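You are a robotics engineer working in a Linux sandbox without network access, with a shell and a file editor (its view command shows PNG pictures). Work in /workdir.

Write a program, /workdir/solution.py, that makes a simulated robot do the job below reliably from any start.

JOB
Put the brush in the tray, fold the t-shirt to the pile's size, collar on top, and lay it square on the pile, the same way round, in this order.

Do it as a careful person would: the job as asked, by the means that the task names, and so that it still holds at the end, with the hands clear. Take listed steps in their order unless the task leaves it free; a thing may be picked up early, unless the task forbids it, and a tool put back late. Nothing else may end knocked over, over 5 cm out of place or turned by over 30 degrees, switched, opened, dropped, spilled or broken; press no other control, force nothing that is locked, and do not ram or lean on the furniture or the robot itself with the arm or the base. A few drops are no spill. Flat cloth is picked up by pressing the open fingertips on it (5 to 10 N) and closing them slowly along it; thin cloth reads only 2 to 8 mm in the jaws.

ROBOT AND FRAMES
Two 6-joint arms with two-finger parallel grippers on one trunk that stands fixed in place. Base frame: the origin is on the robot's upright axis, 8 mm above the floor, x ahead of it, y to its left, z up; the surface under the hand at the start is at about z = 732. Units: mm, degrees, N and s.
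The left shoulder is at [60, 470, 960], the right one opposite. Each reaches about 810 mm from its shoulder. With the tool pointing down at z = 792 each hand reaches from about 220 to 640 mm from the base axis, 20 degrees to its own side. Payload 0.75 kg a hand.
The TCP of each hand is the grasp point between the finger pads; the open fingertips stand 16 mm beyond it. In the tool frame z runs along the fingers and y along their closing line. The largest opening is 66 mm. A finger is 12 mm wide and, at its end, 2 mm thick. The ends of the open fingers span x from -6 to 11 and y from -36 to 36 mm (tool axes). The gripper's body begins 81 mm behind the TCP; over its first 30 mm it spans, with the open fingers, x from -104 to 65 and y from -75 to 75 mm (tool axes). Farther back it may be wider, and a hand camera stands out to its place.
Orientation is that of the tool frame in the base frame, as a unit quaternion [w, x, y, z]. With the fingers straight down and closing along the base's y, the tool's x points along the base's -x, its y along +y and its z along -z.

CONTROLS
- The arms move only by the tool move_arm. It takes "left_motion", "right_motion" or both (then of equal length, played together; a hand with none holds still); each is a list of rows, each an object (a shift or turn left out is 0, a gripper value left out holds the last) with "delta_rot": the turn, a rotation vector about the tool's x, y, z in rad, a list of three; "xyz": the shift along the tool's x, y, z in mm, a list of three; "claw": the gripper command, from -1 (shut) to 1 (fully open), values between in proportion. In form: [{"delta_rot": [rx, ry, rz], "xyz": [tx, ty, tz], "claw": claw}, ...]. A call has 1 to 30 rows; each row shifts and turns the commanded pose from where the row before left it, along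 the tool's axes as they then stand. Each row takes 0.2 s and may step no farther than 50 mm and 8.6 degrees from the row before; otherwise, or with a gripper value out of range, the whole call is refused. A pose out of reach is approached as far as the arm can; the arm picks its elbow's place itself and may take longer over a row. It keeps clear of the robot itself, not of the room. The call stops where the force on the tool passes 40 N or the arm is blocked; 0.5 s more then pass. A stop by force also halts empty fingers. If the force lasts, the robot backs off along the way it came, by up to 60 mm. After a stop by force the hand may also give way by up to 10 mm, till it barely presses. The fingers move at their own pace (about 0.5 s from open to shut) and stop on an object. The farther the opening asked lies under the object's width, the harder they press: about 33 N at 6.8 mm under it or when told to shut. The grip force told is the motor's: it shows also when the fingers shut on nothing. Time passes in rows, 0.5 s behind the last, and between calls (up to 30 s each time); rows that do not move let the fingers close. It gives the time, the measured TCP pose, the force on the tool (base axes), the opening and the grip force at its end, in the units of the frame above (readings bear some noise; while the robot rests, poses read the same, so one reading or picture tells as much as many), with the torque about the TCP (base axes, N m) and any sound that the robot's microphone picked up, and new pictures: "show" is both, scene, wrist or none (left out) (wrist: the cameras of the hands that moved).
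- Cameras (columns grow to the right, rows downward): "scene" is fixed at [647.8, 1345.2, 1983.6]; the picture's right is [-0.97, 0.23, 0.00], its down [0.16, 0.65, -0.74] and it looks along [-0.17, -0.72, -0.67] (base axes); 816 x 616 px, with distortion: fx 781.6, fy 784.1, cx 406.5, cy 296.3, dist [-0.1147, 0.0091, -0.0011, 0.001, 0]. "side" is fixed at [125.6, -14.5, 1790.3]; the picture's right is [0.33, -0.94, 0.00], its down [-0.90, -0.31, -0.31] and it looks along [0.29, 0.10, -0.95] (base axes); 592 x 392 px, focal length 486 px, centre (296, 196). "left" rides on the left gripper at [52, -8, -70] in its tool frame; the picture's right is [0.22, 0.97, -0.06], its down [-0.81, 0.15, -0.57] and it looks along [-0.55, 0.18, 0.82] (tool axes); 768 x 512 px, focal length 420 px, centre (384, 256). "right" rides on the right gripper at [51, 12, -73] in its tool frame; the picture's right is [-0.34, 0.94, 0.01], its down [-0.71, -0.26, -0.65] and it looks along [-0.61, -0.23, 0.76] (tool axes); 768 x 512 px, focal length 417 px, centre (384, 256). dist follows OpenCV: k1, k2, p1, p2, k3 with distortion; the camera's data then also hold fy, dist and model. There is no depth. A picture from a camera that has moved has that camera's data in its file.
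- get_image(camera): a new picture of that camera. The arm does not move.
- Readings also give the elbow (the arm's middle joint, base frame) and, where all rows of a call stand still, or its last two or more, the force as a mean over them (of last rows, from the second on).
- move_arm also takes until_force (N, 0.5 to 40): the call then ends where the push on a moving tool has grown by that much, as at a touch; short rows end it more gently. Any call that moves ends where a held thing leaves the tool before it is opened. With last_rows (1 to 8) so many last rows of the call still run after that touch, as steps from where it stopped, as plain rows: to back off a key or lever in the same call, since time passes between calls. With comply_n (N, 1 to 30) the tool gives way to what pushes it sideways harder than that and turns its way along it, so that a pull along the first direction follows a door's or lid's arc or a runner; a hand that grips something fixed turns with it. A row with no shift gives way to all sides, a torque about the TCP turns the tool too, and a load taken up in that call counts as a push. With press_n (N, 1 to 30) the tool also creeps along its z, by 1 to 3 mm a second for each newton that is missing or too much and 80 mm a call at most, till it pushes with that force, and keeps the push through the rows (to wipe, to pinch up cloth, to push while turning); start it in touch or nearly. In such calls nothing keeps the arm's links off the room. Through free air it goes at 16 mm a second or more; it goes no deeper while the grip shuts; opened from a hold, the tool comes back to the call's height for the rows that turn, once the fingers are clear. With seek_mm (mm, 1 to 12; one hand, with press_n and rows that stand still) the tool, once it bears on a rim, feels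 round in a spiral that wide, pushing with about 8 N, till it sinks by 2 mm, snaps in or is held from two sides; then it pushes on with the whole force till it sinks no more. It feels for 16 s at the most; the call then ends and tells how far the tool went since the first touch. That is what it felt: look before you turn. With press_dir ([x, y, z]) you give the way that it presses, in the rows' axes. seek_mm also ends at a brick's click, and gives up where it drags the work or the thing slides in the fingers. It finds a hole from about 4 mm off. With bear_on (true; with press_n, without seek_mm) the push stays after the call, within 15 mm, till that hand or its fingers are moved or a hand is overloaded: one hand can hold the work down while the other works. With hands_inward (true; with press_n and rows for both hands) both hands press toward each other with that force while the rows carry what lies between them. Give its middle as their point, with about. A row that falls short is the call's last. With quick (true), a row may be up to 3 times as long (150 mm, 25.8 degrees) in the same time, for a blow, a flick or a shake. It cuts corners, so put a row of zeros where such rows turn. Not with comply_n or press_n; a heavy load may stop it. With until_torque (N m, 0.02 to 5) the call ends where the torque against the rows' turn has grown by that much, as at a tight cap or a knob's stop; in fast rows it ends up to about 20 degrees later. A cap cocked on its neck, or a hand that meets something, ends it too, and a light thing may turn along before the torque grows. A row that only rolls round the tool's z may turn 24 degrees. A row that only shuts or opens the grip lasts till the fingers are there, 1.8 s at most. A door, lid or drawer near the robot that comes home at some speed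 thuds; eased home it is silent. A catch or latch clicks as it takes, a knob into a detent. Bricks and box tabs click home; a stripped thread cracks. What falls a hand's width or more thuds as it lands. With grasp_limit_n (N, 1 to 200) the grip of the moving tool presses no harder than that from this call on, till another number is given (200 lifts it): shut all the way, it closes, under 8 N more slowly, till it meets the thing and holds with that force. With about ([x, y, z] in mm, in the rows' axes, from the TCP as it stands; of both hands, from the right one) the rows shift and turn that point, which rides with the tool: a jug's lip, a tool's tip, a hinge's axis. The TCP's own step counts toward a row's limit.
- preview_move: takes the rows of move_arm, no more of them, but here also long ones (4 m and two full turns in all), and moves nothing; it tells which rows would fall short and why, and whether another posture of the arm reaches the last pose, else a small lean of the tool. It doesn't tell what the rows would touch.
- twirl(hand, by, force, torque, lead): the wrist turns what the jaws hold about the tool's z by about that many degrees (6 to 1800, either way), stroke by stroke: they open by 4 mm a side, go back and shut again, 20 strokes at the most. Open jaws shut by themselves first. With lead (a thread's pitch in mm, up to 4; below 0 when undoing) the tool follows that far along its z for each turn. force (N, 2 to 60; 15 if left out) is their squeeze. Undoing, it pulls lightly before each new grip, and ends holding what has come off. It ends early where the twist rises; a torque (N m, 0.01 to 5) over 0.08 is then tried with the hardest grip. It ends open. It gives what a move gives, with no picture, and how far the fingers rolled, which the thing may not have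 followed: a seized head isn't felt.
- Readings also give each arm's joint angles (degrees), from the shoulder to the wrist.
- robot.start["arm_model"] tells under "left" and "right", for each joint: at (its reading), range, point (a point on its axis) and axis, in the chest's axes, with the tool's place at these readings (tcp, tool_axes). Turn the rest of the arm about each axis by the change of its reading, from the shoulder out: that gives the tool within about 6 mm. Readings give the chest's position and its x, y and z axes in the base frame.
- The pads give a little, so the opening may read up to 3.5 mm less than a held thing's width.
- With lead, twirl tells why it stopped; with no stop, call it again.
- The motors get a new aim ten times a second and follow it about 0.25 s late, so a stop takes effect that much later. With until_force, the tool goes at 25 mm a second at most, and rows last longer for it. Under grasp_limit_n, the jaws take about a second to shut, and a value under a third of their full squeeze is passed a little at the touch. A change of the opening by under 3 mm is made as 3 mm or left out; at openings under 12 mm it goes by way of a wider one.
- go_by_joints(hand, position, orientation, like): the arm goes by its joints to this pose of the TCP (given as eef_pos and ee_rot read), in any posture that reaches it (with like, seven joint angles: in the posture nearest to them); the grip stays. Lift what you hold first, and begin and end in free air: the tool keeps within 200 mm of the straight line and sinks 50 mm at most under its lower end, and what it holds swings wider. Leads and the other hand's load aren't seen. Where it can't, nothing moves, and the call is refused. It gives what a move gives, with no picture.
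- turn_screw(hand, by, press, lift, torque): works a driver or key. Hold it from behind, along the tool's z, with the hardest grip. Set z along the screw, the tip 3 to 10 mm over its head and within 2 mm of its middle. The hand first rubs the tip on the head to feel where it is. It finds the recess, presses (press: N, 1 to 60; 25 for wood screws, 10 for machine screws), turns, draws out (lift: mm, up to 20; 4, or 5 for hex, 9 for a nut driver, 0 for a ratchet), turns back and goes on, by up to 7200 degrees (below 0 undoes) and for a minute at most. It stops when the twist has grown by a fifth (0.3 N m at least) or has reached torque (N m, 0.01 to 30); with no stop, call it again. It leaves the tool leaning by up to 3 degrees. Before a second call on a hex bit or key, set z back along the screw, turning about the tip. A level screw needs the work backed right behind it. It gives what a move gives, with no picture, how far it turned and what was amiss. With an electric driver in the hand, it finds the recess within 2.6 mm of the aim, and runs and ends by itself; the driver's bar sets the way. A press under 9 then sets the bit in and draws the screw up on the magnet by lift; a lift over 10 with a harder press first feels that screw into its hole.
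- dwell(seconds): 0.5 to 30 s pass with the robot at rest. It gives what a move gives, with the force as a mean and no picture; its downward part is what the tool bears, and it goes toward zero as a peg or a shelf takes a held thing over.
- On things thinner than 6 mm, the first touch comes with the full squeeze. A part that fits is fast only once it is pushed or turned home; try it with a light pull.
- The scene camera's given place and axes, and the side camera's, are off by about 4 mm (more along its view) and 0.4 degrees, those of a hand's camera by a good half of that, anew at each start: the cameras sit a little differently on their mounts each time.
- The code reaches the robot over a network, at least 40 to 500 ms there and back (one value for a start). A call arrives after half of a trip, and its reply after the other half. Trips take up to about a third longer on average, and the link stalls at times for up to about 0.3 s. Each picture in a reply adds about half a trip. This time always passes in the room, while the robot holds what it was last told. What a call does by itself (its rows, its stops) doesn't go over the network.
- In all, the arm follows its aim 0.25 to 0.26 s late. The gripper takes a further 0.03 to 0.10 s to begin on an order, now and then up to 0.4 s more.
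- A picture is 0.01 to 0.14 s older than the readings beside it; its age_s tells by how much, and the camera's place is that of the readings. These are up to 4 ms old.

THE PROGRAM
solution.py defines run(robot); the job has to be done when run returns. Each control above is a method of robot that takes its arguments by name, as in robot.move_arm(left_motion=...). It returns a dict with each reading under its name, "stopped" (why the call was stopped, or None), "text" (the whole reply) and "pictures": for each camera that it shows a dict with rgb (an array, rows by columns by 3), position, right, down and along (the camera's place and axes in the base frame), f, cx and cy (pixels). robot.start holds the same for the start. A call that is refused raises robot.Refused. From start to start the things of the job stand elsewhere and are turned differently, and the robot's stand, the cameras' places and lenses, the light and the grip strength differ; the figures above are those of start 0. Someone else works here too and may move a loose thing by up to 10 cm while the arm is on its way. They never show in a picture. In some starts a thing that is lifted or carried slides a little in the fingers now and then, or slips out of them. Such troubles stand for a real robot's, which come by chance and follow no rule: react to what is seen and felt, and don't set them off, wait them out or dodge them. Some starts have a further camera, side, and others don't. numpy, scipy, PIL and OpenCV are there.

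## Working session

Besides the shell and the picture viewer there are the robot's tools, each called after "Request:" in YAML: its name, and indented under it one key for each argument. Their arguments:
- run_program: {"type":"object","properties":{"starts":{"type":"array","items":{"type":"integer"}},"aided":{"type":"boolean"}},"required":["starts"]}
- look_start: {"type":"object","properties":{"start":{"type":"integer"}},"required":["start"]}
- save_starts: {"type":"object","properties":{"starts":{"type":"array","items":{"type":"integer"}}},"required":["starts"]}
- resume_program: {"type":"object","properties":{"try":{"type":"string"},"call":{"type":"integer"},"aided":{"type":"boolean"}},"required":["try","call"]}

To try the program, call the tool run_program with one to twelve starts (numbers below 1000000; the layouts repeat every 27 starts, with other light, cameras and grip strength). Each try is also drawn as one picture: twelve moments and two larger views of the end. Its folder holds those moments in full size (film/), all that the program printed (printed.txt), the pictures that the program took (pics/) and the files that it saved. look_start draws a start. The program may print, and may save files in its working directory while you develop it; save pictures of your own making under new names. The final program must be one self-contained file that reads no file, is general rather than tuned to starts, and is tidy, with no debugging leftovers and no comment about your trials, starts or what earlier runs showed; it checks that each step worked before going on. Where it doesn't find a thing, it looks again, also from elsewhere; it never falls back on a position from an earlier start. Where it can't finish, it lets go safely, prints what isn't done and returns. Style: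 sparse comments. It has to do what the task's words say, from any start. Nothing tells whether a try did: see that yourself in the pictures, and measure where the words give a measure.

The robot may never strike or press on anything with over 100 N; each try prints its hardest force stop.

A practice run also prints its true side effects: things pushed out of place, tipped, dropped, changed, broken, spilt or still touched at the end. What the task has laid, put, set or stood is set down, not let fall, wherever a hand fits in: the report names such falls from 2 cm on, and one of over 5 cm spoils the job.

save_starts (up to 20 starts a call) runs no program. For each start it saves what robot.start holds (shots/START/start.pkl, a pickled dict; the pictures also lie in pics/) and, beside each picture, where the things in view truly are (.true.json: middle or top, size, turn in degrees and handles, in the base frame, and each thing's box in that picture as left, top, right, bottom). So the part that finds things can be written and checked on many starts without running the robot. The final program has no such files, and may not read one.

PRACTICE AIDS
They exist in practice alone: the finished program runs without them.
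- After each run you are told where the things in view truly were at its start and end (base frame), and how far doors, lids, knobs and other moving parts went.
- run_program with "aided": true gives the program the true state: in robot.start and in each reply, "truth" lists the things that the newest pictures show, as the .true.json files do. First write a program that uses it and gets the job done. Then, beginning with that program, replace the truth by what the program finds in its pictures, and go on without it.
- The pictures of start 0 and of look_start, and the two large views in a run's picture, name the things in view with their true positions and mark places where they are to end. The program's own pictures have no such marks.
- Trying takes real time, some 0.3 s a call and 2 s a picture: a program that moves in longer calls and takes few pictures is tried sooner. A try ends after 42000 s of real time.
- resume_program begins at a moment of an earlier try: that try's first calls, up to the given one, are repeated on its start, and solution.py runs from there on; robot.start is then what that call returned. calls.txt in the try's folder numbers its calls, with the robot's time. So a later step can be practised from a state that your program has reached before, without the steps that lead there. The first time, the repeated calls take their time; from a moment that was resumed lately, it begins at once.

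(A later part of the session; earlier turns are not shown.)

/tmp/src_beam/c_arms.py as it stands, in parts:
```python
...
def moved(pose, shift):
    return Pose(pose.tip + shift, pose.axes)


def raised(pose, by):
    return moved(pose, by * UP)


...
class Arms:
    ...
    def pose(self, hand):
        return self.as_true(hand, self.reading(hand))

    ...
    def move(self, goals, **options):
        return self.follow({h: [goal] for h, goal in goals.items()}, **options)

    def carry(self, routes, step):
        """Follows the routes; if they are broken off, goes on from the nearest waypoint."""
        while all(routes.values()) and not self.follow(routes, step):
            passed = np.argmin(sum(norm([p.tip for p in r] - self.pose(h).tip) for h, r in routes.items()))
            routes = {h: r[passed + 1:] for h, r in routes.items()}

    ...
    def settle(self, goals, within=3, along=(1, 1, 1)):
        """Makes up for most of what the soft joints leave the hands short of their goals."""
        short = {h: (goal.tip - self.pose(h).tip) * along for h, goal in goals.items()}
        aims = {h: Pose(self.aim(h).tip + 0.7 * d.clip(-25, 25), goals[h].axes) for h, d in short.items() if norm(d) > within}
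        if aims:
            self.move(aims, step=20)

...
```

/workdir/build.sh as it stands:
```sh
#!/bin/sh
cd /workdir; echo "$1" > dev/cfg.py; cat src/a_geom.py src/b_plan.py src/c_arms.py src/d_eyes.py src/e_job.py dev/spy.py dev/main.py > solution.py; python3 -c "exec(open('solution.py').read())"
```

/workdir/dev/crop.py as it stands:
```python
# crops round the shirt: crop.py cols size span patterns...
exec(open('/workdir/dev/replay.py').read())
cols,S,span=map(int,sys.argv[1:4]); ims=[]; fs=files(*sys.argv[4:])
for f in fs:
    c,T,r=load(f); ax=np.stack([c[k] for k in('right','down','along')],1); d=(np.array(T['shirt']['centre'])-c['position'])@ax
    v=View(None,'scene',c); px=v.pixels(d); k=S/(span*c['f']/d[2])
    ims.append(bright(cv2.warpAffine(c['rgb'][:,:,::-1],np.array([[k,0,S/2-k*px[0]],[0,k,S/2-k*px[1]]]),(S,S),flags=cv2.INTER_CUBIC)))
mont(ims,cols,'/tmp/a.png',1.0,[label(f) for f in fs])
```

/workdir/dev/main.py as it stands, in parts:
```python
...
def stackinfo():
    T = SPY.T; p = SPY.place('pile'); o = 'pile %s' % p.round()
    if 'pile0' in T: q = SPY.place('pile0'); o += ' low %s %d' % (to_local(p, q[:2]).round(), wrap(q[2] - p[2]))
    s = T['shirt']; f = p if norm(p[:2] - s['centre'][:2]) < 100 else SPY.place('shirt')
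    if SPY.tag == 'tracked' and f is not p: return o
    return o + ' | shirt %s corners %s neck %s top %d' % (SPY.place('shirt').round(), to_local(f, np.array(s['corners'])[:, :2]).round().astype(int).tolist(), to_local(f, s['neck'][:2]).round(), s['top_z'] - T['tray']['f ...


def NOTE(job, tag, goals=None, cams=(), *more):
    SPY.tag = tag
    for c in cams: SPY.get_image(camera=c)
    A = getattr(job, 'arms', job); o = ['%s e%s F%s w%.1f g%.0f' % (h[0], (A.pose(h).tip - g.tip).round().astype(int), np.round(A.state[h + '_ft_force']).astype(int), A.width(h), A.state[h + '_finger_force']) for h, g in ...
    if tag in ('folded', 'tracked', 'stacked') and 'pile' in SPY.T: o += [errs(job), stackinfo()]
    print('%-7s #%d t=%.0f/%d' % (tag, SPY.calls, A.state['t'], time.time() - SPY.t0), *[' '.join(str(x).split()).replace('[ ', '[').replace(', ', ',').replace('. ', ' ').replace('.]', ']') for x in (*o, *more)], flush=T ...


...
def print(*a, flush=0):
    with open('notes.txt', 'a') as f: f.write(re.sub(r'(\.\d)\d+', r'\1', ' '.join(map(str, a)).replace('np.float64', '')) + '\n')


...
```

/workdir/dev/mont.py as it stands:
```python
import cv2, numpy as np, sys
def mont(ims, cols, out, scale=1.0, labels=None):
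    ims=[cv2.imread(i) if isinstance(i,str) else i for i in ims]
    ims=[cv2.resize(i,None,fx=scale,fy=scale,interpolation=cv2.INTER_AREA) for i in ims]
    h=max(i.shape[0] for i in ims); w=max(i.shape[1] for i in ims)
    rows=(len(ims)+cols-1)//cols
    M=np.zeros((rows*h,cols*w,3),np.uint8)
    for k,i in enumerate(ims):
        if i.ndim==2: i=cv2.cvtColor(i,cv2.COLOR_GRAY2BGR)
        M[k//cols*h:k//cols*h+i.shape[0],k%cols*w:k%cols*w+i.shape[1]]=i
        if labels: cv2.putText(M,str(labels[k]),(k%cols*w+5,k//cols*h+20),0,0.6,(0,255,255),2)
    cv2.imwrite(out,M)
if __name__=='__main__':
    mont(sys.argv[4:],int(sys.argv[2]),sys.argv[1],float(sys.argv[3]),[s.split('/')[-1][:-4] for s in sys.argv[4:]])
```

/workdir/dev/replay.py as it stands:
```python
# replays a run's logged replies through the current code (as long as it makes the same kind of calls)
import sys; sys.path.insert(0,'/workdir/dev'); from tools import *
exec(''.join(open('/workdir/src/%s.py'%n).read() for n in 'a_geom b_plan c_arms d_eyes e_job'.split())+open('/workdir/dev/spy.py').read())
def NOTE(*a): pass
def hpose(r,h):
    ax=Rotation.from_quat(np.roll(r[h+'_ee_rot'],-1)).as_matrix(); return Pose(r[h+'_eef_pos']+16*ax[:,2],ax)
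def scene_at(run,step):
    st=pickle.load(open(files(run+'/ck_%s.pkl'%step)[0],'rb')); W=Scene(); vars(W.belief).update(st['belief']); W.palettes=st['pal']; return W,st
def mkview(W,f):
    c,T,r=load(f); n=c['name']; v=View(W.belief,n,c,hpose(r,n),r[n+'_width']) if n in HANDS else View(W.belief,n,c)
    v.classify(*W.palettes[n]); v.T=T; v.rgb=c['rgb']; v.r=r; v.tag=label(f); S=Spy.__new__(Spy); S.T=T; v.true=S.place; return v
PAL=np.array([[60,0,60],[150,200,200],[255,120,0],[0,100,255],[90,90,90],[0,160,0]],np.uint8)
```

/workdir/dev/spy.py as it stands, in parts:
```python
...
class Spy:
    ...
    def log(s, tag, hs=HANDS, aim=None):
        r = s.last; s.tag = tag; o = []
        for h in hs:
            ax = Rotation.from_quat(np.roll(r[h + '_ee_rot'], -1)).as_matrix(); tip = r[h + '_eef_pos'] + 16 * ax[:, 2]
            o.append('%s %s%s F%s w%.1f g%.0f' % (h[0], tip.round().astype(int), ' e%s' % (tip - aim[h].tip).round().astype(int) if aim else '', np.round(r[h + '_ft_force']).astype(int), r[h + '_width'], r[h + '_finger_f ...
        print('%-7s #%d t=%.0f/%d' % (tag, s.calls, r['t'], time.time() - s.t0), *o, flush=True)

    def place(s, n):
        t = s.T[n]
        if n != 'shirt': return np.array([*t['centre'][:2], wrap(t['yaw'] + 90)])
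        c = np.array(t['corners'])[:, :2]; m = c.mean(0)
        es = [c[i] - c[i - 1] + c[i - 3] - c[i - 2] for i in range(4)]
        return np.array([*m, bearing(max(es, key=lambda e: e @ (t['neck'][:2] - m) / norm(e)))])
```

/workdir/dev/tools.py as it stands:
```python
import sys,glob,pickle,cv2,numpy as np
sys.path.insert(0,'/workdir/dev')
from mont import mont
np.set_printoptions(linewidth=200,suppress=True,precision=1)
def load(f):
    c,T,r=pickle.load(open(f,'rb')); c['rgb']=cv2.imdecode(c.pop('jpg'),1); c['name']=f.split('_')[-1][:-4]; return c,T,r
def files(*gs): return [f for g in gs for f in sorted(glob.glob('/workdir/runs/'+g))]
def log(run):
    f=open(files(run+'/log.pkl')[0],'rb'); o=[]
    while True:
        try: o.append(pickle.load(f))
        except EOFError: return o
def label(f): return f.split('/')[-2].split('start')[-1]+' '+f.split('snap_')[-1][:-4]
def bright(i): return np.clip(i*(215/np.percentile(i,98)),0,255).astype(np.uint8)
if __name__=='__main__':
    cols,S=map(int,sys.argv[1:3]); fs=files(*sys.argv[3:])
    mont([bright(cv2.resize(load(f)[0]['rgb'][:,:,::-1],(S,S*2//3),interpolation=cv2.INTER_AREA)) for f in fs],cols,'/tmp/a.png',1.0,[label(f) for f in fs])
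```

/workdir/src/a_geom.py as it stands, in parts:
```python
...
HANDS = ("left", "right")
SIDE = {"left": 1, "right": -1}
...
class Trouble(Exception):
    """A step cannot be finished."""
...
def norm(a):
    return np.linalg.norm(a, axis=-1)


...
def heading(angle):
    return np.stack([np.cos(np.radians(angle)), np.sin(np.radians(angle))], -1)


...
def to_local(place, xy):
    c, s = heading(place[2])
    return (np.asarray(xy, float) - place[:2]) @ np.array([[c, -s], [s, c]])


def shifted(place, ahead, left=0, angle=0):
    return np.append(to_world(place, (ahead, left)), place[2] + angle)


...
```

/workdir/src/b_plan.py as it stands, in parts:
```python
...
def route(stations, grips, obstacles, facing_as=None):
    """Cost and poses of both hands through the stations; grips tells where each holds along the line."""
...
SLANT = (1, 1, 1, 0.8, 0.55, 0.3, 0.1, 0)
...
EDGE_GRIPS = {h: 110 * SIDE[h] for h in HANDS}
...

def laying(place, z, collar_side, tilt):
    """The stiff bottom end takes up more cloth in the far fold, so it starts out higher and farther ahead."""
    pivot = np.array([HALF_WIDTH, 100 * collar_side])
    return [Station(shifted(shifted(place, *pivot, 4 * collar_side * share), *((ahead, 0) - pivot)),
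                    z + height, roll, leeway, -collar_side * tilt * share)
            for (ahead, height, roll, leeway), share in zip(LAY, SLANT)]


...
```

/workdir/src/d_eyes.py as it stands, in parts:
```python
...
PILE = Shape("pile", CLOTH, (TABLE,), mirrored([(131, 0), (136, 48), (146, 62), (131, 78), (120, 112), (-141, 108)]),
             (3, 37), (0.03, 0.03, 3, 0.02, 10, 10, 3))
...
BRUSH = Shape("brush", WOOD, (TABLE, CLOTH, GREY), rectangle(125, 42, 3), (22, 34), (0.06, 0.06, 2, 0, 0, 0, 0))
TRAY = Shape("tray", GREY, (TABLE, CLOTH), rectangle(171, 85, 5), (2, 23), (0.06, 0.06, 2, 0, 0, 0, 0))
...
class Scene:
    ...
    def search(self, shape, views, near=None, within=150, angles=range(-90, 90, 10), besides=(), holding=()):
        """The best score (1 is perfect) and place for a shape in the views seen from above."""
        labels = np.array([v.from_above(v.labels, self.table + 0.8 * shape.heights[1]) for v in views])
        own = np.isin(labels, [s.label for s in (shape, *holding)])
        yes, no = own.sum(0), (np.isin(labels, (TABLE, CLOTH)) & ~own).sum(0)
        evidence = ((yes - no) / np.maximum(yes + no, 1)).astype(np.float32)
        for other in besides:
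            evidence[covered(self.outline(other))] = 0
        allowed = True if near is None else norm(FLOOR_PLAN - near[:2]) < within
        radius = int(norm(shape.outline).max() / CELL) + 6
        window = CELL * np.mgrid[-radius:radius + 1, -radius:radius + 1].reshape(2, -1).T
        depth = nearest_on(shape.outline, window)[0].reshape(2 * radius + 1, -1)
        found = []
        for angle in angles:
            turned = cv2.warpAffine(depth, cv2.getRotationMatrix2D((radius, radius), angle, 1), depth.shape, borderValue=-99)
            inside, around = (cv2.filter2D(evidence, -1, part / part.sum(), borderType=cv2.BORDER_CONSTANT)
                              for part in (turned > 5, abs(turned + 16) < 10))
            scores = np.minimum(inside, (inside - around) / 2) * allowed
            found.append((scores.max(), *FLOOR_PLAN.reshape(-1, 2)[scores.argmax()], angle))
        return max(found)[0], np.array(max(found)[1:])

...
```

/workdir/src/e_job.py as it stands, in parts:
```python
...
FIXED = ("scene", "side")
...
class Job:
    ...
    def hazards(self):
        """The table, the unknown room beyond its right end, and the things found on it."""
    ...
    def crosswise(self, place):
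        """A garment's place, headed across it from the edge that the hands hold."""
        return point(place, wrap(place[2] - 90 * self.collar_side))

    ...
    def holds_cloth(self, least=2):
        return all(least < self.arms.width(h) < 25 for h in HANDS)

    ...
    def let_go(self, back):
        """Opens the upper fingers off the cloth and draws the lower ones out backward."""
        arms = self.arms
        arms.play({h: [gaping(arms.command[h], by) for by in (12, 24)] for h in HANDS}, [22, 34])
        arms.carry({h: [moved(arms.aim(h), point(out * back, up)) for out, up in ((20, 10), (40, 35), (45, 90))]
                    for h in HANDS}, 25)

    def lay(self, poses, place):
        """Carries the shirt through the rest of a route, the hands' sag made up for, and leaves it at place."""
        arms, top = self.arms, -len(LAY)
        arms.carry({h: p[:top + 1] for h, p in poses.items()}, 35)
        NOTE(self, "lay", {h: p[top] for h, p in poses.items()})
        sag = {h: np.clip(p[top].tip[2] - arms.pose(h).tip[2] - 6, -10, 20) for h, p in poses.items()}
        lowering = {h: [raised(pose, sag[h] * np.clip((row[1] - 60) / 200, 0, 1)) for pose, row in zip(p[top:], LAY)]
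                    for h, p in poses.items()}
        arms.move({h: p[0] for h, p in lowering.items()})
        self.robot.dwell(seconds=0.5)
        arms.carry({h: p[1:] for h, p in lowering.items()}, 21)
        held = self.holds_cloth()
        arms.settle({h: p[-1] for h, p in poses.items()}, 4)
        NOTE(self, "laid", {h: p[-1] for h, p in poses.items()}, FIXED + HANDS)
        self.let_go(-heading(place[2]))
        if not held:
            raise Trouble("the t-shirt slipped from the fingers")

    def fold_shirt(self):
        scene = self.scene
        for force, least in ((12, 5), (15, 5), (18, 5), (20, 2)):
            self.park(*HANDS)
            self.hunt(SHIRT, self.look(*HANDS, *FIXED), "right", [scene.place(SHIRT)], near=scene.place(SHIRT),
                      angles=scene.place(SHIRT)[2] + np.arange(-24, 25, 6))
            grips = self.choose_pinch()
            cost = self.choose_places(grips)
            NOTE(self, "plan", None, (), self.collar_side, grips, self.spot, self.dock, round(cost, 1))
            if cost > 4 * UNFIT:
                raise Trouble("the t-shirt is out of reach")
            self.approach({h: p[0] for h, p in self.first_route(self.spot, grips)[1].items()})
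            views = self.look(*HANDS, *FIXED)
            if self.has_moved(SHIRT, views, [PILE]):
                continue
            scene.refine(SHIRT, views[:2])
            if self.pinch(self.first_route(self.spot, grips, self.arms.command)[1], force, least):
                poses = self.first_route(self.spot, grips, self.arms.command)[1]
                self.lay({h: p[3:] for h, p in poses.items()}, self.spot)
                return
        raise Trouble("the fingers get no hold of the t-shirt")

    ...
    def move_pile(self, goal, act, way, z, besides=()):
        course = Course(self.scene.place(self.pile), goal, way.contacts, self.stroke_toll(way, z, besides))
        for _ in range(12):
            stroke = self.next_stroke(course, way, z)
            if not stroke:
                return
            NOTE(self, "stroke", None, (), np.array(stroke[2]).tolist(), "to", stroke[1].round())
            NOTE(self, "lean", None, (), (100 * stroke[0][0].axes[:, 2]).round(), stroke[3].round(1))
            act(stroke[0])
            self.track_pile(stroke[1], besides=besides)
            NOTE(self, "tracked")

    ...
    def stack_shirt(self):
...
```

View /tmp/a.png

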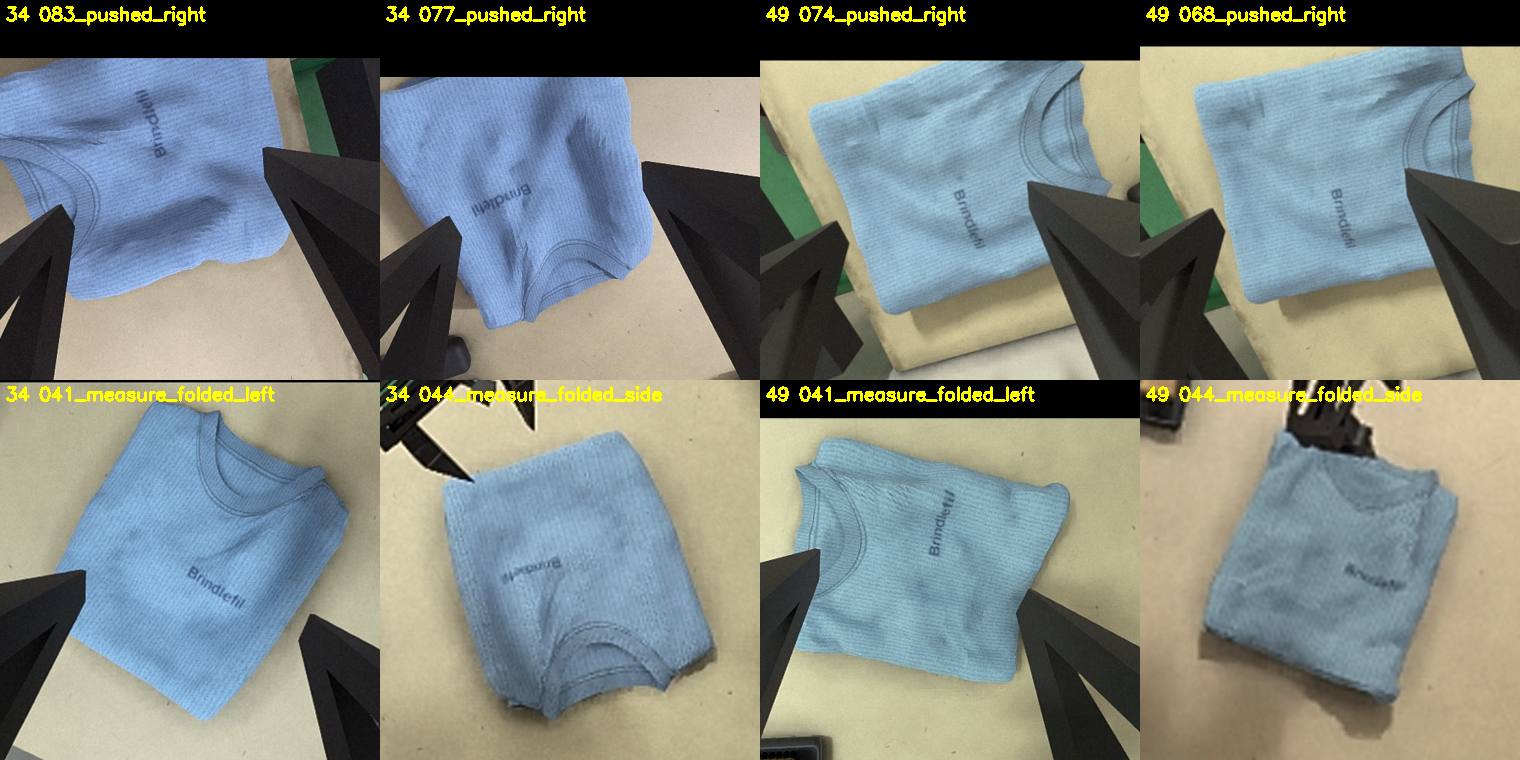

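```bash
cd /workdir && cat dev/hang.py dev/exp0.py dev/exp2.py; cat > /tmp/w.py <<'E'
exec(open('/workdir/dev/replay.py').read())
for run in sys.argv[1:]:
  print(run)
  for n,kw,r in log(run):
    if 2<r['left_width']<20:
        s=[t for t in r.get('truth',[]) if t['name']=='blue work t-shirt']; L,R=hpose(r,'left'),hpose(r,'right')
        print(round(r['t']),r['left_width'],round(r['left_finger_force']),r['right_width'],round(r['right_finger_force']),'span %d'%norm(L.tip-R.tip),L.tip.round().astype(int),R.tip.round().astype(int),(L.axes[:,2]*100).astype(int),(R.axes[:,2]*100).astype(int),s and 'neck %d %d'%(norm(s[0]['neck']-L.tip),norm(s[0]['neck']-R.tip)))
E
python3 /tmp/w.py 037_start34 037_start49 | sed 's/  */ /g; s/\[ /[/g'
```

```text
exec(open('/workdir/dev/replay.py').read())
for run in sys.argv[1:]:
    W,st=scene_at(run,'fold_shirt'); spot=st['job']['spot']; side=st['job']['collar_side']; zt=W.table; last=None
    f=lambda p:str([[*(to_local(spot,q[:2])*(1,side)).round().astype(int).tolist(),int(q[2]-zt)] for q in p]).replace(' ','')
    print(run,side)
    for n,k,r in log(run)[:st['calls']]:
        s=[t for t in r.get('truth',[]) if t['name']=='blue work t-shirt']
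        if s and s[0]['top_z']>zt+70 and s[0]!=last and r['t']<135: last=s[0]; print('  ',r['t'],n[:5],f(last['corners']),f(last['own_corners']))
def shape_note(job,tag,cams=('scene','side')):
    SPY.tag=tag
    for c in cams: SPY.get_image(camera=c)
    s=SPY.T['shirt']; zt=SPY.T['tray']['foot_top_z'][0]
    f=lambda p:str([[*(to_local(job.spot,q[:2])*(1,job.collar_side)).round().astype(int).tolist(),int(q[2]-zt)] for q in p]).replace(' ','')
    print(tag,SPY.calls,int(time.time()-SPY.t0),f(s['corners']),'own',f(s['own_corners']),'neck',f([s['neck']]),'top',s['top_z']-zt)
def try_lay(job,name,rows,grips,step=35,first=False,z=None):
    """rows: ahead, height, roll, leeway, lateral (toward collar), tilt (bottom hand higher)"""
    A=job.arms; z=z or job.scene.table; s=job.collar_side; rows=[tuple(r)+(0,)*(7-len(r)) for r in rows]; bottom=HANDS[s>0]
    pre=[] if first else [(-80,80,40,30,0,0,0),(-70,250,40,40,0,0,0)]
    st=[Station(shifted(job.spot,r[0],s*r[4],s*r[6]),z+r[1],r[2],r[3]) for r in pre+rows]
    c,P=route(st,grips,job.hazards(),A.command); n=len(pre)
    for h in HANDS: P[h]=[raised(p,r[5]*(.5 if h==bottom else -.5)) for p,r in zip(P[h],pre+rows)]
    A.follow({h:p[:n+1] for h,p in P.items()},40)
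    sag={h:P[h][n].tip[2]-A.pose(h).tip[2]-6 for h in HANDS}
    P={h:[raised(p,sag[h]*min(1,(p.tip[2]-z-60)/200)) for p in P[h]] for h in HANDS}
    A.move({h:p[n] for h,p in P.items()}); shape_note(job,name+'^',())
    A.follow({h:p[n+1:] for h,p in P.items()},step); shape_note(job,name)
B=LAY
def lat(rows,ls,ts=None): return [tuple(r[:4])+(l,t) for r,l,t in zip(rows,ls,ts or [0]*20)]
def fw(rows,ds): return [(r[0]+d,)+tuple(r[1:]) for r,d in zip(rows,ds)]
O=fw(B,[0,8,8,8,8,7,5,0])
def yw(rows,phi,tilt=0,end=0):
    w=[1,1,1,.75,.5,.3,.1,0]; t=[1,1,1,1,.7,.4,.15,0]
    return [(r[0]+np.radians(phi)*k*100,*r[1:4],np.radians(phi)*k*(max(r[0],-70)-115),tilt*u,phi*k+end*(1-k)) for r,k,u in zip(rows,w,t)]
exec(open('/workdir/dev/exp0.py').read())
def EXP(job):
    A=job.arms; q=open('/workdir/dev/queue.txt').read().split('\n'); open('/workdir/dev/queue.txt','w').write('\n'.join(q[1:]))
    grips,V=eval(q[0]); W=job.scene
    for h in HANDS: A.command[h]=A.reading(h)
    A.move({h:raised(A.aim(h),50) for h in HANDS})
    for h in HANDS: A.restart(h)
    c,P=job.second_route(); print(c,[P[h][0].axes[:,0]@A.command[h].axes[:,0] for h in HANDS])
    A.follow({h:p[3:-7] for h,p in P.items()},35); SPY.dwell(seconds=1); print(A.state['right_elbow'])
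    job.spot=job.crosswise(shifted(W.place(PILE),-4))
    for i,(n,rows) in enumerate(V.items()): try_lay(job,n,rows,dict(zip(HANDS,grips)),first=i==0,z=W.top(PILE),step=18 if 'slow' in n else 48 if 'fast' in n else 35)
037_start34
109 7.9 10 7.4 6 span 221 [555 -3 743] [340 49 749] [51 -18 -83] [60 0 -79] neck 263 121
110 7.7 8 6.7 4 span 211 [547 4 791] [340 40 811] [48 -21 -84] [60 -18 -77] neck 263 126
114 7.2 8 6.5 3 span 201 [504 250 1161] [424 66 1156] [53 -3 -84] [91 21 -34] neck 265 122
115 7.2 8 4.8 33 span 205 [503 251 1162] [423 63 1181] [53 -3 -84] [91 22 -33] neck 266 122
116 7.2 8 4.8 33 span 205 [503 251 1162] [423 63 1181] [53 -3 -84] [91 22 -33] neck 266 122
123 7.2 8 4.6 33 span 191 [538 222 767] [467 44 770] [54 0 -84] [67 39 -62] neck 264 135
124 7.2 7 4.6 33 span 192 [535 222 762] [464 43 763] [54 0 -84] [67 39 -62] neck 264 135
237 6.7 22 5.3 33 span 192 [534 232 752] [481 47 757] [62 -18 -75] [71 21 -66] neck 271 122
239 6.7 22 5.3 33 span 196 [536 233 801] [479 45 801] [49 -14 -85] [70 20 -67] neck 272 122
245 6.7 21 5.0 33 span 227 [252 -118 1205] [270 -344 1193] [72 -53 -42] [47 40 -77] neck 266 83
246 6.7 21 5.0 33 span 226 [253 -119 1201] [270 -345 1184] [73 -53 -42] [46 40 -78] neck 266 83
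247 6.7 20 5.0 33 span 226 [253 -119 1201] [270 -345 1184] [73 -53 -42] [46 40 -78] neck 266 83
254 6.7 21 5.0 34 span 187 [324 -132 842] [322 -319 830] [53 -49 -68] [45 58 -67] neck 262 114
255 6.5 20 5.0 33 span 188 [301 -133 807] [300 -322 799] [43 -48 -75] [37 57 -72] neck 263 115
256 6.7 20 5.0 33 span 187 [296 -136 805] [297 -323 796] [33 -48 -80] [36 58 -72] neck 262 114
037_start49
108 8.0 8 7.8 19 span 183 [385 -141 747] [568 -154 742] [66 -30 -68] [21 2 -97] neck 120 272
110 7.4 8 7.6 19 span 183 [373 -127 783] [554 -157 787] [61 -19 -76] [0 17 -98] neck 115 270
114 7.0 7 6.7 17 span 202 [476 205 1148] [429 9 1165] [35 -37 -85] [85 21 -47] neck 100 269
115 7.0 7 6.7 16 span 200 [476 204 1149] [430 9 1166] [35 -37 -85] [85 20 -47] neck 100 268
116 7.0 6 6.7 16 span 200 [477 204 1149] [430 10 1167] [35 -37 -85] [85 21 -46] neck 101 268
123 6.8 6 6.7 16 span 178 [527 188 763] [476 18 769] [29 -49 -81] [67 20 -71] neck 121 266
124 6.8 6 6.7 17 span 177 [524 187 758] [475 16 764] [29 -50 -81] [67 19 -71] neck 122 267
209 7.8 16 7.4 13 span 197 [534 196 745] [478 7 755] [28 -49 -82] [67 18 -71] neck 106 272
210 7.2 15 7.2 13 span 200 [531 199 789] [477 6 799] [25 -46 -84] [66 17 -72] neck 104 272
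215 7.0 14 7.0 12 span 222 [297 -143 1194] [277 -365 1206] [76 -57 -29] [65 3 -75] neck 79 266
216 7.0 15 7.0 13 span 222 [298 -144 1195] [277 -366 1197] [76 -57 -28] [65 3 -75] neck 80 266
218 7.0 14 7.0 12 span 222 [298 -144 1195] [276 -366 1196] [76 -57 -28] [65 3 -75] neck 81 266
224 7.0 15 7.0 13 span 220 [360 -135 806] [315 -351 799] [57 -49 -64] [63 -3 -77] neck 82 276
226 7.0 15 7.0 13 span 221 [358 -134 801] [314 -351 796] [57 -50 -64] [63 -3 -76] neck 81 277
```

```bash
cd /workdir && python3 - <<'E'
p='src/e_job.py'; s=open(p).read()
i=s.index('    def lay(self'); j=s.index('    def fold_shirt')
s=s[:i]+'''    def lower(self, poses):
        """Lays the hanging shirt down along these poses, the hands' sag made up for."""
        arms = self.arms
        sag = {h: np.clip(p[0].tip[2] - arms.pose(h).tip[2] - 6, -10, 20) for h, p in poses.items()}
        aims = {h: [raised(pose, sag[h] * np.clip((row[1] - 60) / 200, 0, 1)) for pose, row in zip(p, LAY)]
                for h, p in poses.items()}
        arms.move({h: p[0] for h, p in aims.items()})
        self.robot.dwell(seconds=0.5)
        NOTE(self, "lay", {h: p[0] for h, p in poses.items()}, FIXED)
        arms.carry({h: p[1:] for h, p in aims.items()}, 21)
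        arms.settle({h: p[-1] for h, p in poses.items()}, 4)
        NOTE(self, "laid", {h: p[-1] for h, p in poses.items()}, FIXED + HANDS)

    def lay(self, poses, place):
        """Carries the shirt through the rest of a route and leaves it at place."""
        arms, top = self.arms, -len(LAY)
        arms.carry({h: p[:top + 1] for h, p in poses.items()}, 35)
        self.lower({h: p[top:] for h, p in poses.items()})
        held = self.holds_cloth()
        self.let_go(-heading(place[2]))
        if not held:
            raise Trouble("the t-shirt slipped from the fingers")

'''+s[j:]
s=s.replace("for _ in range(12):\n            stroke","for _ in range(14):\n            stroke")
open(p,'w').write(s)
s=open('dev/spy.py').read()
s=s.replace("    print('%-7s #%d t=%.0f/%d' % (tag, SPY.calls, A.state","    if tag == 'laid' and 'pile' in SPY.T: o += [stackinfo().split('|')[1]]\n    print('%-7s #%d t=%.0f/%d' % (tag, SPY.calls, A.state")
open('dev/spy.py','w').write(s)
E
cat > dev/exp.py <<'E'
# repeated second lays, resumed after fetch_pile
def rel(job):
    s=SPY.T['shirt']; p=SPY.place('pile'); k=-job.collar_side; zt=SPY.T['pile']['foot_top_z'][1]
    f=lambda ps:[[*(to_local(p,q[:2])*(1,k)).round().astype(int).tolist(),int(q[2]-zt)] for q in ps]
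    c=sorted(f(s['corners']),key=lambda q:(q[1]>0,q[0]>0))
    return (' NB,NC,FB,FC %s own %s neck %s top %d pile %s'%(c,f(s['own_corners']),f([s['neck']])[0],s['top_z']-zt,p.round())).replace(', ',',')
def EXP(job):
    A=job.arms; W=job.scene; q=open('/workdir/dev/queue.txt').read(); V=eval(q)
    def lay(poses,place):
        global LAY
        top=-len(LAY); A.carry({h:p[:top+1] for h,p in poses.items()},35); P={h:p[top:] for h,p in poses.items()}; base=LAY
        for i,(name,v) in enumerate(V.items()):
            if i: A.carry({h:p[-2:0:-1] for h,p in P.items()},40)
            LAY=v.get('rows',base); goal=job.crosswise(shifted(W.place(PILE),-4)); st=laying(goal,W.top(PILE),job.collar_side,v.get('tilt',3),*([v['yaw']] if 'yaw' in v else []))
            if i:
                P=route(st,EDGE_GRIPS,job.hazards(),A.command)[1]
                P={h:[moved(p,(v.get('dx',0)*s,SIDE[h]*v.get('wide',0),0)) for p,s in zip(P[h],SLANT)] for h in HANDS}
                A.carry({h:p[:1] for h,p in P.items()},35)
            print(name,[[(100*p.axes[:,2]).round().astype(int).tolist() for p in P[h][::3]] for h in HANDS])
            job.lower(P); print('>>',name,rel(job))
        job.let_go(-heading(place[2])); SPY.tag='end'; SPY.get_image(camera='scene'); print('>> end',rel(job))
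    job.lay=lay; job.stack_shirt()
E
sed -i 's/def laying(place, z, collar_side, tilt):/def laying(place, z, collar_side, tilt, yaw=4):/; s/\*pivot, 4 \* collar_side/*pivot, yaw * collar_side/' src/b_plan.py
echo "dict(a={},b={},yaw0=dict(yaw=0),yaw0t0=dict(yaw=0,tilt=-4),wide=dict(wide=5),wide0=dict(wide=5,yaw=0))" > dev/queue.txt; grep == runs/037_start34/notes.txt; ./build.sh "dict(resume=('037_start34','fetch_pile'),exp=1)"
```

```text
== survey #19 t=21/20 zt+5 s[-2  2  0][306 653] p[-2  2  1][290 223] b[-3  4  1] t[-1  0  0]
== stow_brush #58 t=82/122 zt+5 s[-2  2  0][306 653] p[-2  2  1][290 223] b[-2  0  0] t[-2  0  0]
== fold_shirt #90 t=130/657 
== measure_folded #96 t=137/663 
== fetch_pile #152 t=222/754 
== stack_shirt #178 t=267/1265 
== return_pile #243 t=364/1850 
```

Request:
resume_program:
  try: "037_start34"
  call: 152
  aided: true

```text
start 34: the program ran to its end; ended at 362 s after 90 calls; force stops 0; side effects: tee pile was pushed out of place; picture: runs/038_start34/film.png
truly, at the start (base frame, mm): brush middle [705.0, -316.0, 751.0], turned 10.0 degrees; tray top [330.0, 232.0, 736.0], turned -94.0 degrees; blue work t-shirt middle [438.0, -108.0, 736.0], its own corners (two of the hem, then the upper outer ends) [[279.0, -310.0, 734.0], [312.0, 117.0, 734.0], [429.0, 213.0, 735.0], [379.0, -423.0, 735.0]], the middle of its top edge [290.0, -96.0, 740.0], 59% lying open; tray middle [330.0, 232.0, 744.0], turned -94.0 degrees; folded blue work t-shirt middle [386.0, -569.0, 764.0], turned -99.0 degrees; folded blue work t-shirt middle [396.0, -585.0, 742.0], turned -101.0 degrees
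truly, at the end (base frame, mm): brush middle [332.0, 231.0, 755.0], turned -5.0 degrees; tray top [330.0, 232.0, 736.0], turned -94.0 degrees; blue work t-shirt middle [398.0, -227.0, 786.0], its own corners (two of the hem, then the upper outer ends) [[406.0, -339.0, 776.0], [370.0, -372.0, 776.0], [452.0, -262.0, 784.0], [336.0, -250.0, 776.0]], the middle of its top edge [410.0, -379.0, 781.0], 28% lying open; folded blue work t-shirt middle [408.0, -239.0, 764.0], turned -178.0 degrees; folded blue work t-shirt middle [397.0, -257.0, 742.0], turned -178.0 degrees; tray middle [330.0, 232.0, 744.0], turned -94.0 degrees
```

```bash
cd /workdir; grep '>>\|!\|^[ab] ' runs/038_start34/notes.txt | cut -c1-220; cd dev; python3 crop.py 6 260 440 '038*/snap*laid_scene*' '038*/snap*laid_side*' ; cp /tmp/a.png /tmp/b.png; python3 crop.py 6 260 700 '038*/snap*lay_scene*'; cp /tmp/a.png /tmp/c.png; python3 tools.py 6 260 '038*/snap*laid_left*' '038*/snap*laid_right*'; python3 -c "
import cv2,numpy as np; cv2.imwrite('/tmp/a.png',np.vstack([cv2.imread('/tmp/%s.png'%n) for n in 'cba']))"
```

```text
a [[[75, -51, -43], [75, -50, -43], [58, -47, -66]], [[44, 50, -75], [55, 50, -66], [58, 52, -62]]]
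>> a  NB,NC,FB,FC [[-140,-107,26],[129,-105,11],[-139,121,25],[117,103,10]] own [[75,-17,1],[117,-52,1],[14,38,9],[-23,-59,1]] neck [135,-13,2] top 52 pile [ 408. -239.  -88.]
b [[[58, -65, -49], [59, -64, -49], [53, -62, -59]], [[50, 0, -87], [64, 0, -77], [64, 3, -77]]]
>> b  NB,NC,FB,FC [[-143,-108,18],[122,-109,32],[-144,132,20],[117,107,10]] own [[75,-7,1],[128,-48,1],[15,39,9],[-29,-60,1]] neck [137,-7,10] top 46 pile [ 408. -239.  -88.]
>> yaw0  NB,NC,FB,FC [[-144,-108,18],[122,-108,31],[-154,110,25],[122,110,16]] own [[94,-1,1],[130,-48,1],[21,39,10],[2,-66,1]] neck [137,-7,7] top 44 pile [ 408. -239.  -88.]
>> yaw0t0  NB,NC,FB,FC [[-143,-107,19],[131,-99,20],[-160,112,26],[117,114,12]] own [[89,0,1],[130,-48,1],[22,39,9],[-4,-63,1]] neck [135,-3,11] top 45 pile [ 408. -239.  -88.]
>> wide  NB,NC,FB,FC [[-145,-103,25],[126,-110,30],[-160,121,22],[116,111,10]] own [[79,-4,1],[130,-43,1],[19,40,9],[-24,-58,0]] neck [136,-6,9] top 48 pile [ 408. -239.  -88.]
>> wide0  NB,NC,FB,FC [[-147,-108,21],[126,-108,32],[-155,104,28],[123,109,15]] own [[100,-6,1],[131,-43,1],[24,42,9],[8,-72,0]] neck [137,-7,6] top 43 pile [ 408. -239.  -88.]
>> end  NB,NC,FB,FC [[-137,-126,24],[134,-113,26],[-155,103,16],[123,113,12]] own [[100,-5,1],[132,-43,1],[25,43,9],[8,-72,1]] neck [140,-3,6] top 41 pile [ 408. -239.  -88.]
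```

View /tmp/a.png

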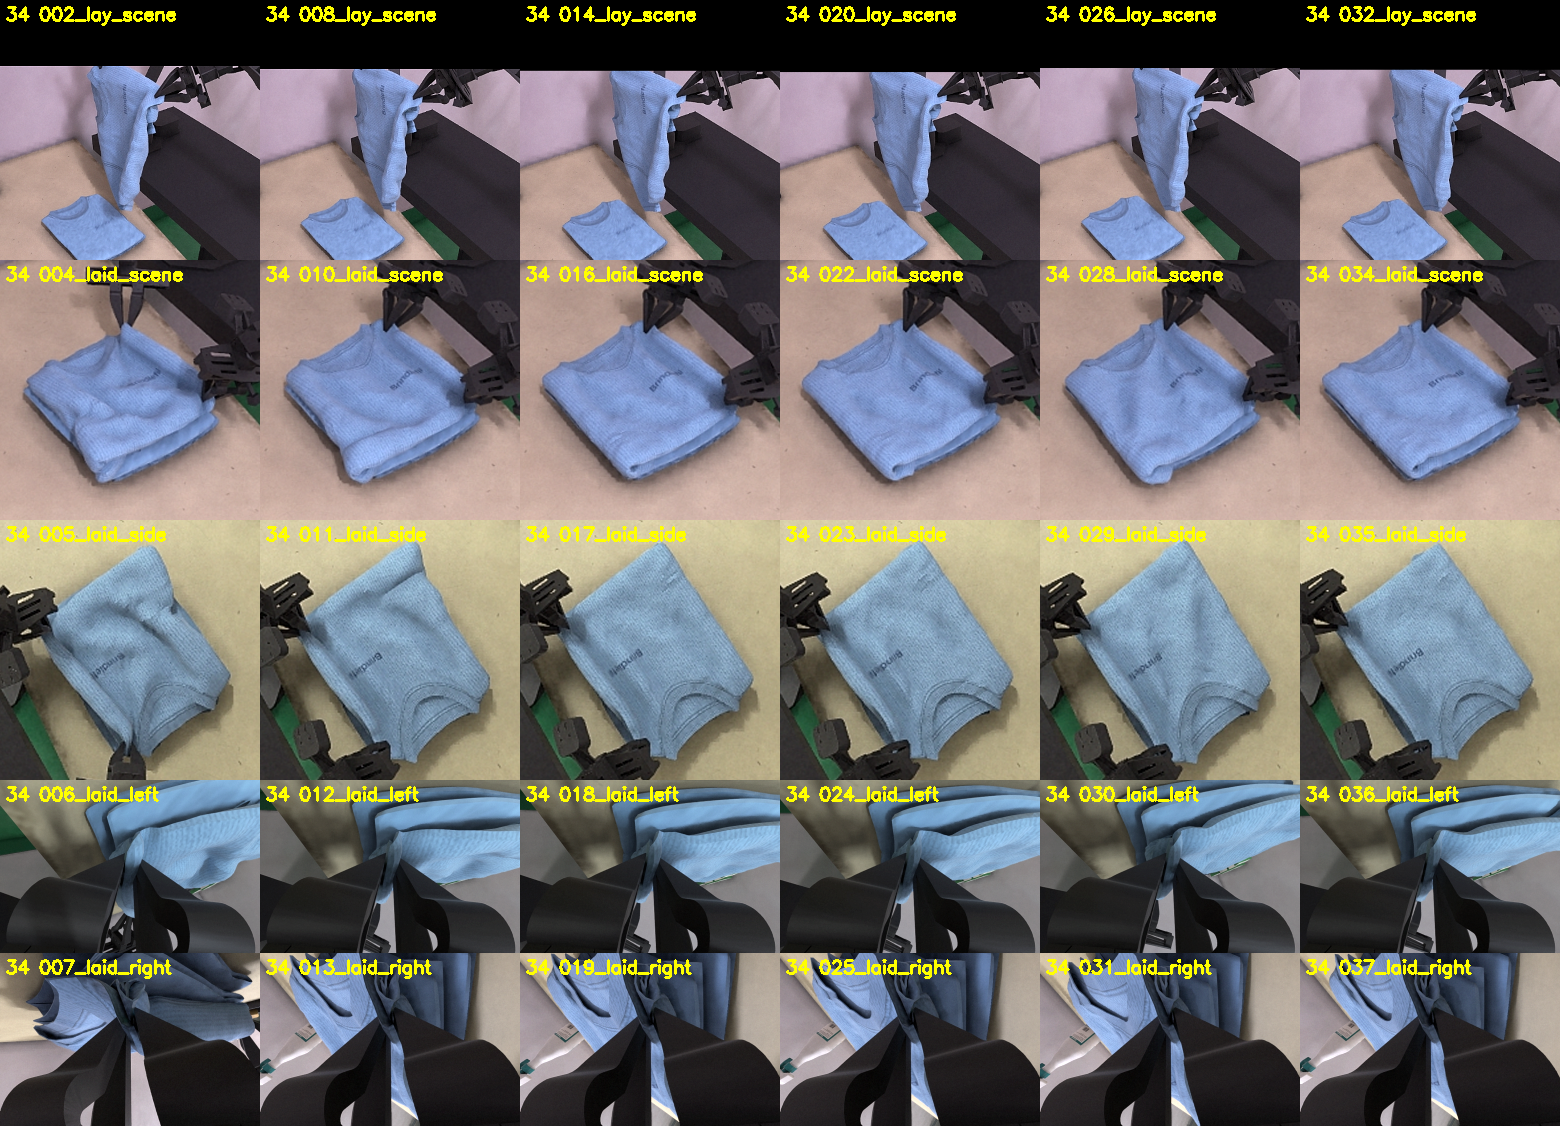

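```bash
cd /workdir
cat > /tmp/b5.py <<'E'
exec(open('/workdir/dev/replay.py').read())
for run in [f.split('/')[-2] for f in files('02[23]*/ck_stow_brush.pkl','037*/ck_stow_brush.pkl')]:
    W,st=scene_at(run,'stow_brush'); fs=files(run+'/snap*'); k=min(i for i,f in enumerate(fs) if 'fold_shirt' in f); V=[mkview(W,f) for f in fs[k-3:k]]
    print(run,[v.name for v in V],*['%.2f'%W.search(BRUSH,v)[0] for v in (V,V[:2])],*['%.2f'%W.search(TRAY,v,near=W.place(TRAY),holding=[BRUSH])[0] for v in (V,V[:2])])
E
python3 /tmp/b5.py; sed -i 's/(np.isin(labels, (TABLE, CLOTH)) & ~own)/(np.isin(labels, shape.ground) \& ~own)/' src/d_eyes.py; python3 /tmp/b5.py
cat > /tmp/b6.py <<'E'
exec(open('/workdir/dev/replay.py').read())
for run in [f.split('/')[-2] for f in files('02[23]*/ck_survey.pkl','037*/ck_survey.pkl')]:
    W,st=scene_at(run,'survey'); V=[mkview(W,f) for f in files(run+'/snap*')[:18]]; o=[]
    for vs in (V,[v for v in V if v.name!='side'],V[15:17],V[14:17:2]):
        s,p=W.search(BRUSH,vs); s2,p2=W.search(BRUSH,vs,besides=[BRUSH]); o.append('%.2f/%.2f'%(s,s2)+(str(p2) if s2>.5 else ''))
    print(run,*o)
E
python3 /tmp/b6.py
```

```text
022_start24 ['left', 'scene', 'side'] 0.74 0.69 0.96 0.92
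022_start5 ['left', 'scene', 'side'] 0.84 0.79 0.78 0.77
023_start1 ['left', 'scene', 'side'] 0.65 0.66 0.91 0.95
023_start16 ['left', 'scene', 'side'] 0.63 0.60 0.69 0.63
023_start2 ['left', 'scene', 'side'] 0.66 0.68 0.82 0.94
023_start9 ['left', 'scene', 'side'] 0.73 0.73 0.92 0.92
037_start34 ['left', 'scene', 'side'] 0.71 0.72 0.87 0.92
037_start49 ['left', 'scene', 'side'] 0.75 0.73 0.87 0.94
022_start24 ['left', 'scene', 'side'] 0.94 0.94 0.96 0.92
022_start5 ['left', 'scene', 'side'] 0.96 0.95 0.78 0.77
023_start1 ['left', 'scene', 'side'] 0.91 0.94 0.91 0.95
023_start16 ['left', 'scene', 'side'] 0.93 0.91 0.69 0.63
023_start2 ['left', 'scene', 'side'] 0.52 1.00 0.82 0.94
023_start9 ['left', 'scene', 'side'] 0.98 0.96 0.92 0.92
037_start34 ['left', 'scene', 'side'] 0.90 0.98 0.87 0.92
037_start49 ['left', 'scene', 'side'] 0.70 0.98 0.87 0.94
022_start1 0.77/0.25 0.71/0.49 0.63/0.50[240. 605.   0.] 0.71/0.50[240. 605.   0.]
022_start24 0.87/0.06 0.80/0.12 0.84/0.19 0.81/0.19
022_start5 0.84/0.08 0.80/0.09 0.77/0.07 0.76/0.07
023_start1 0.77/0.26 0.71/0.49 0.63/0.50 0.71/0.50
023_start16 0.87/0.04 0.81/0.06 0.94/0.05 0.94/0.05
023_start2 0.97/0.05 0.96/0.05 0.97/0.07 0.98/0.07
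023_start9 0.96/0.00 0.94/0.00 0.99/0.00 0.99/0.00
037_start33 0.89/0.04 0.85/0.07 0.91/0.07 0.88/0.09
037_start34 0.92/0.02 0.89/0.02 0.93/0.05 0.95/0.05
037_start46 0.86/0.46 0.78/0.46 0.81/0.46 0.82/0.46
037_start49 0.90/0.05 0.85/0.05 0.87/0.20 0.83/0.12
```

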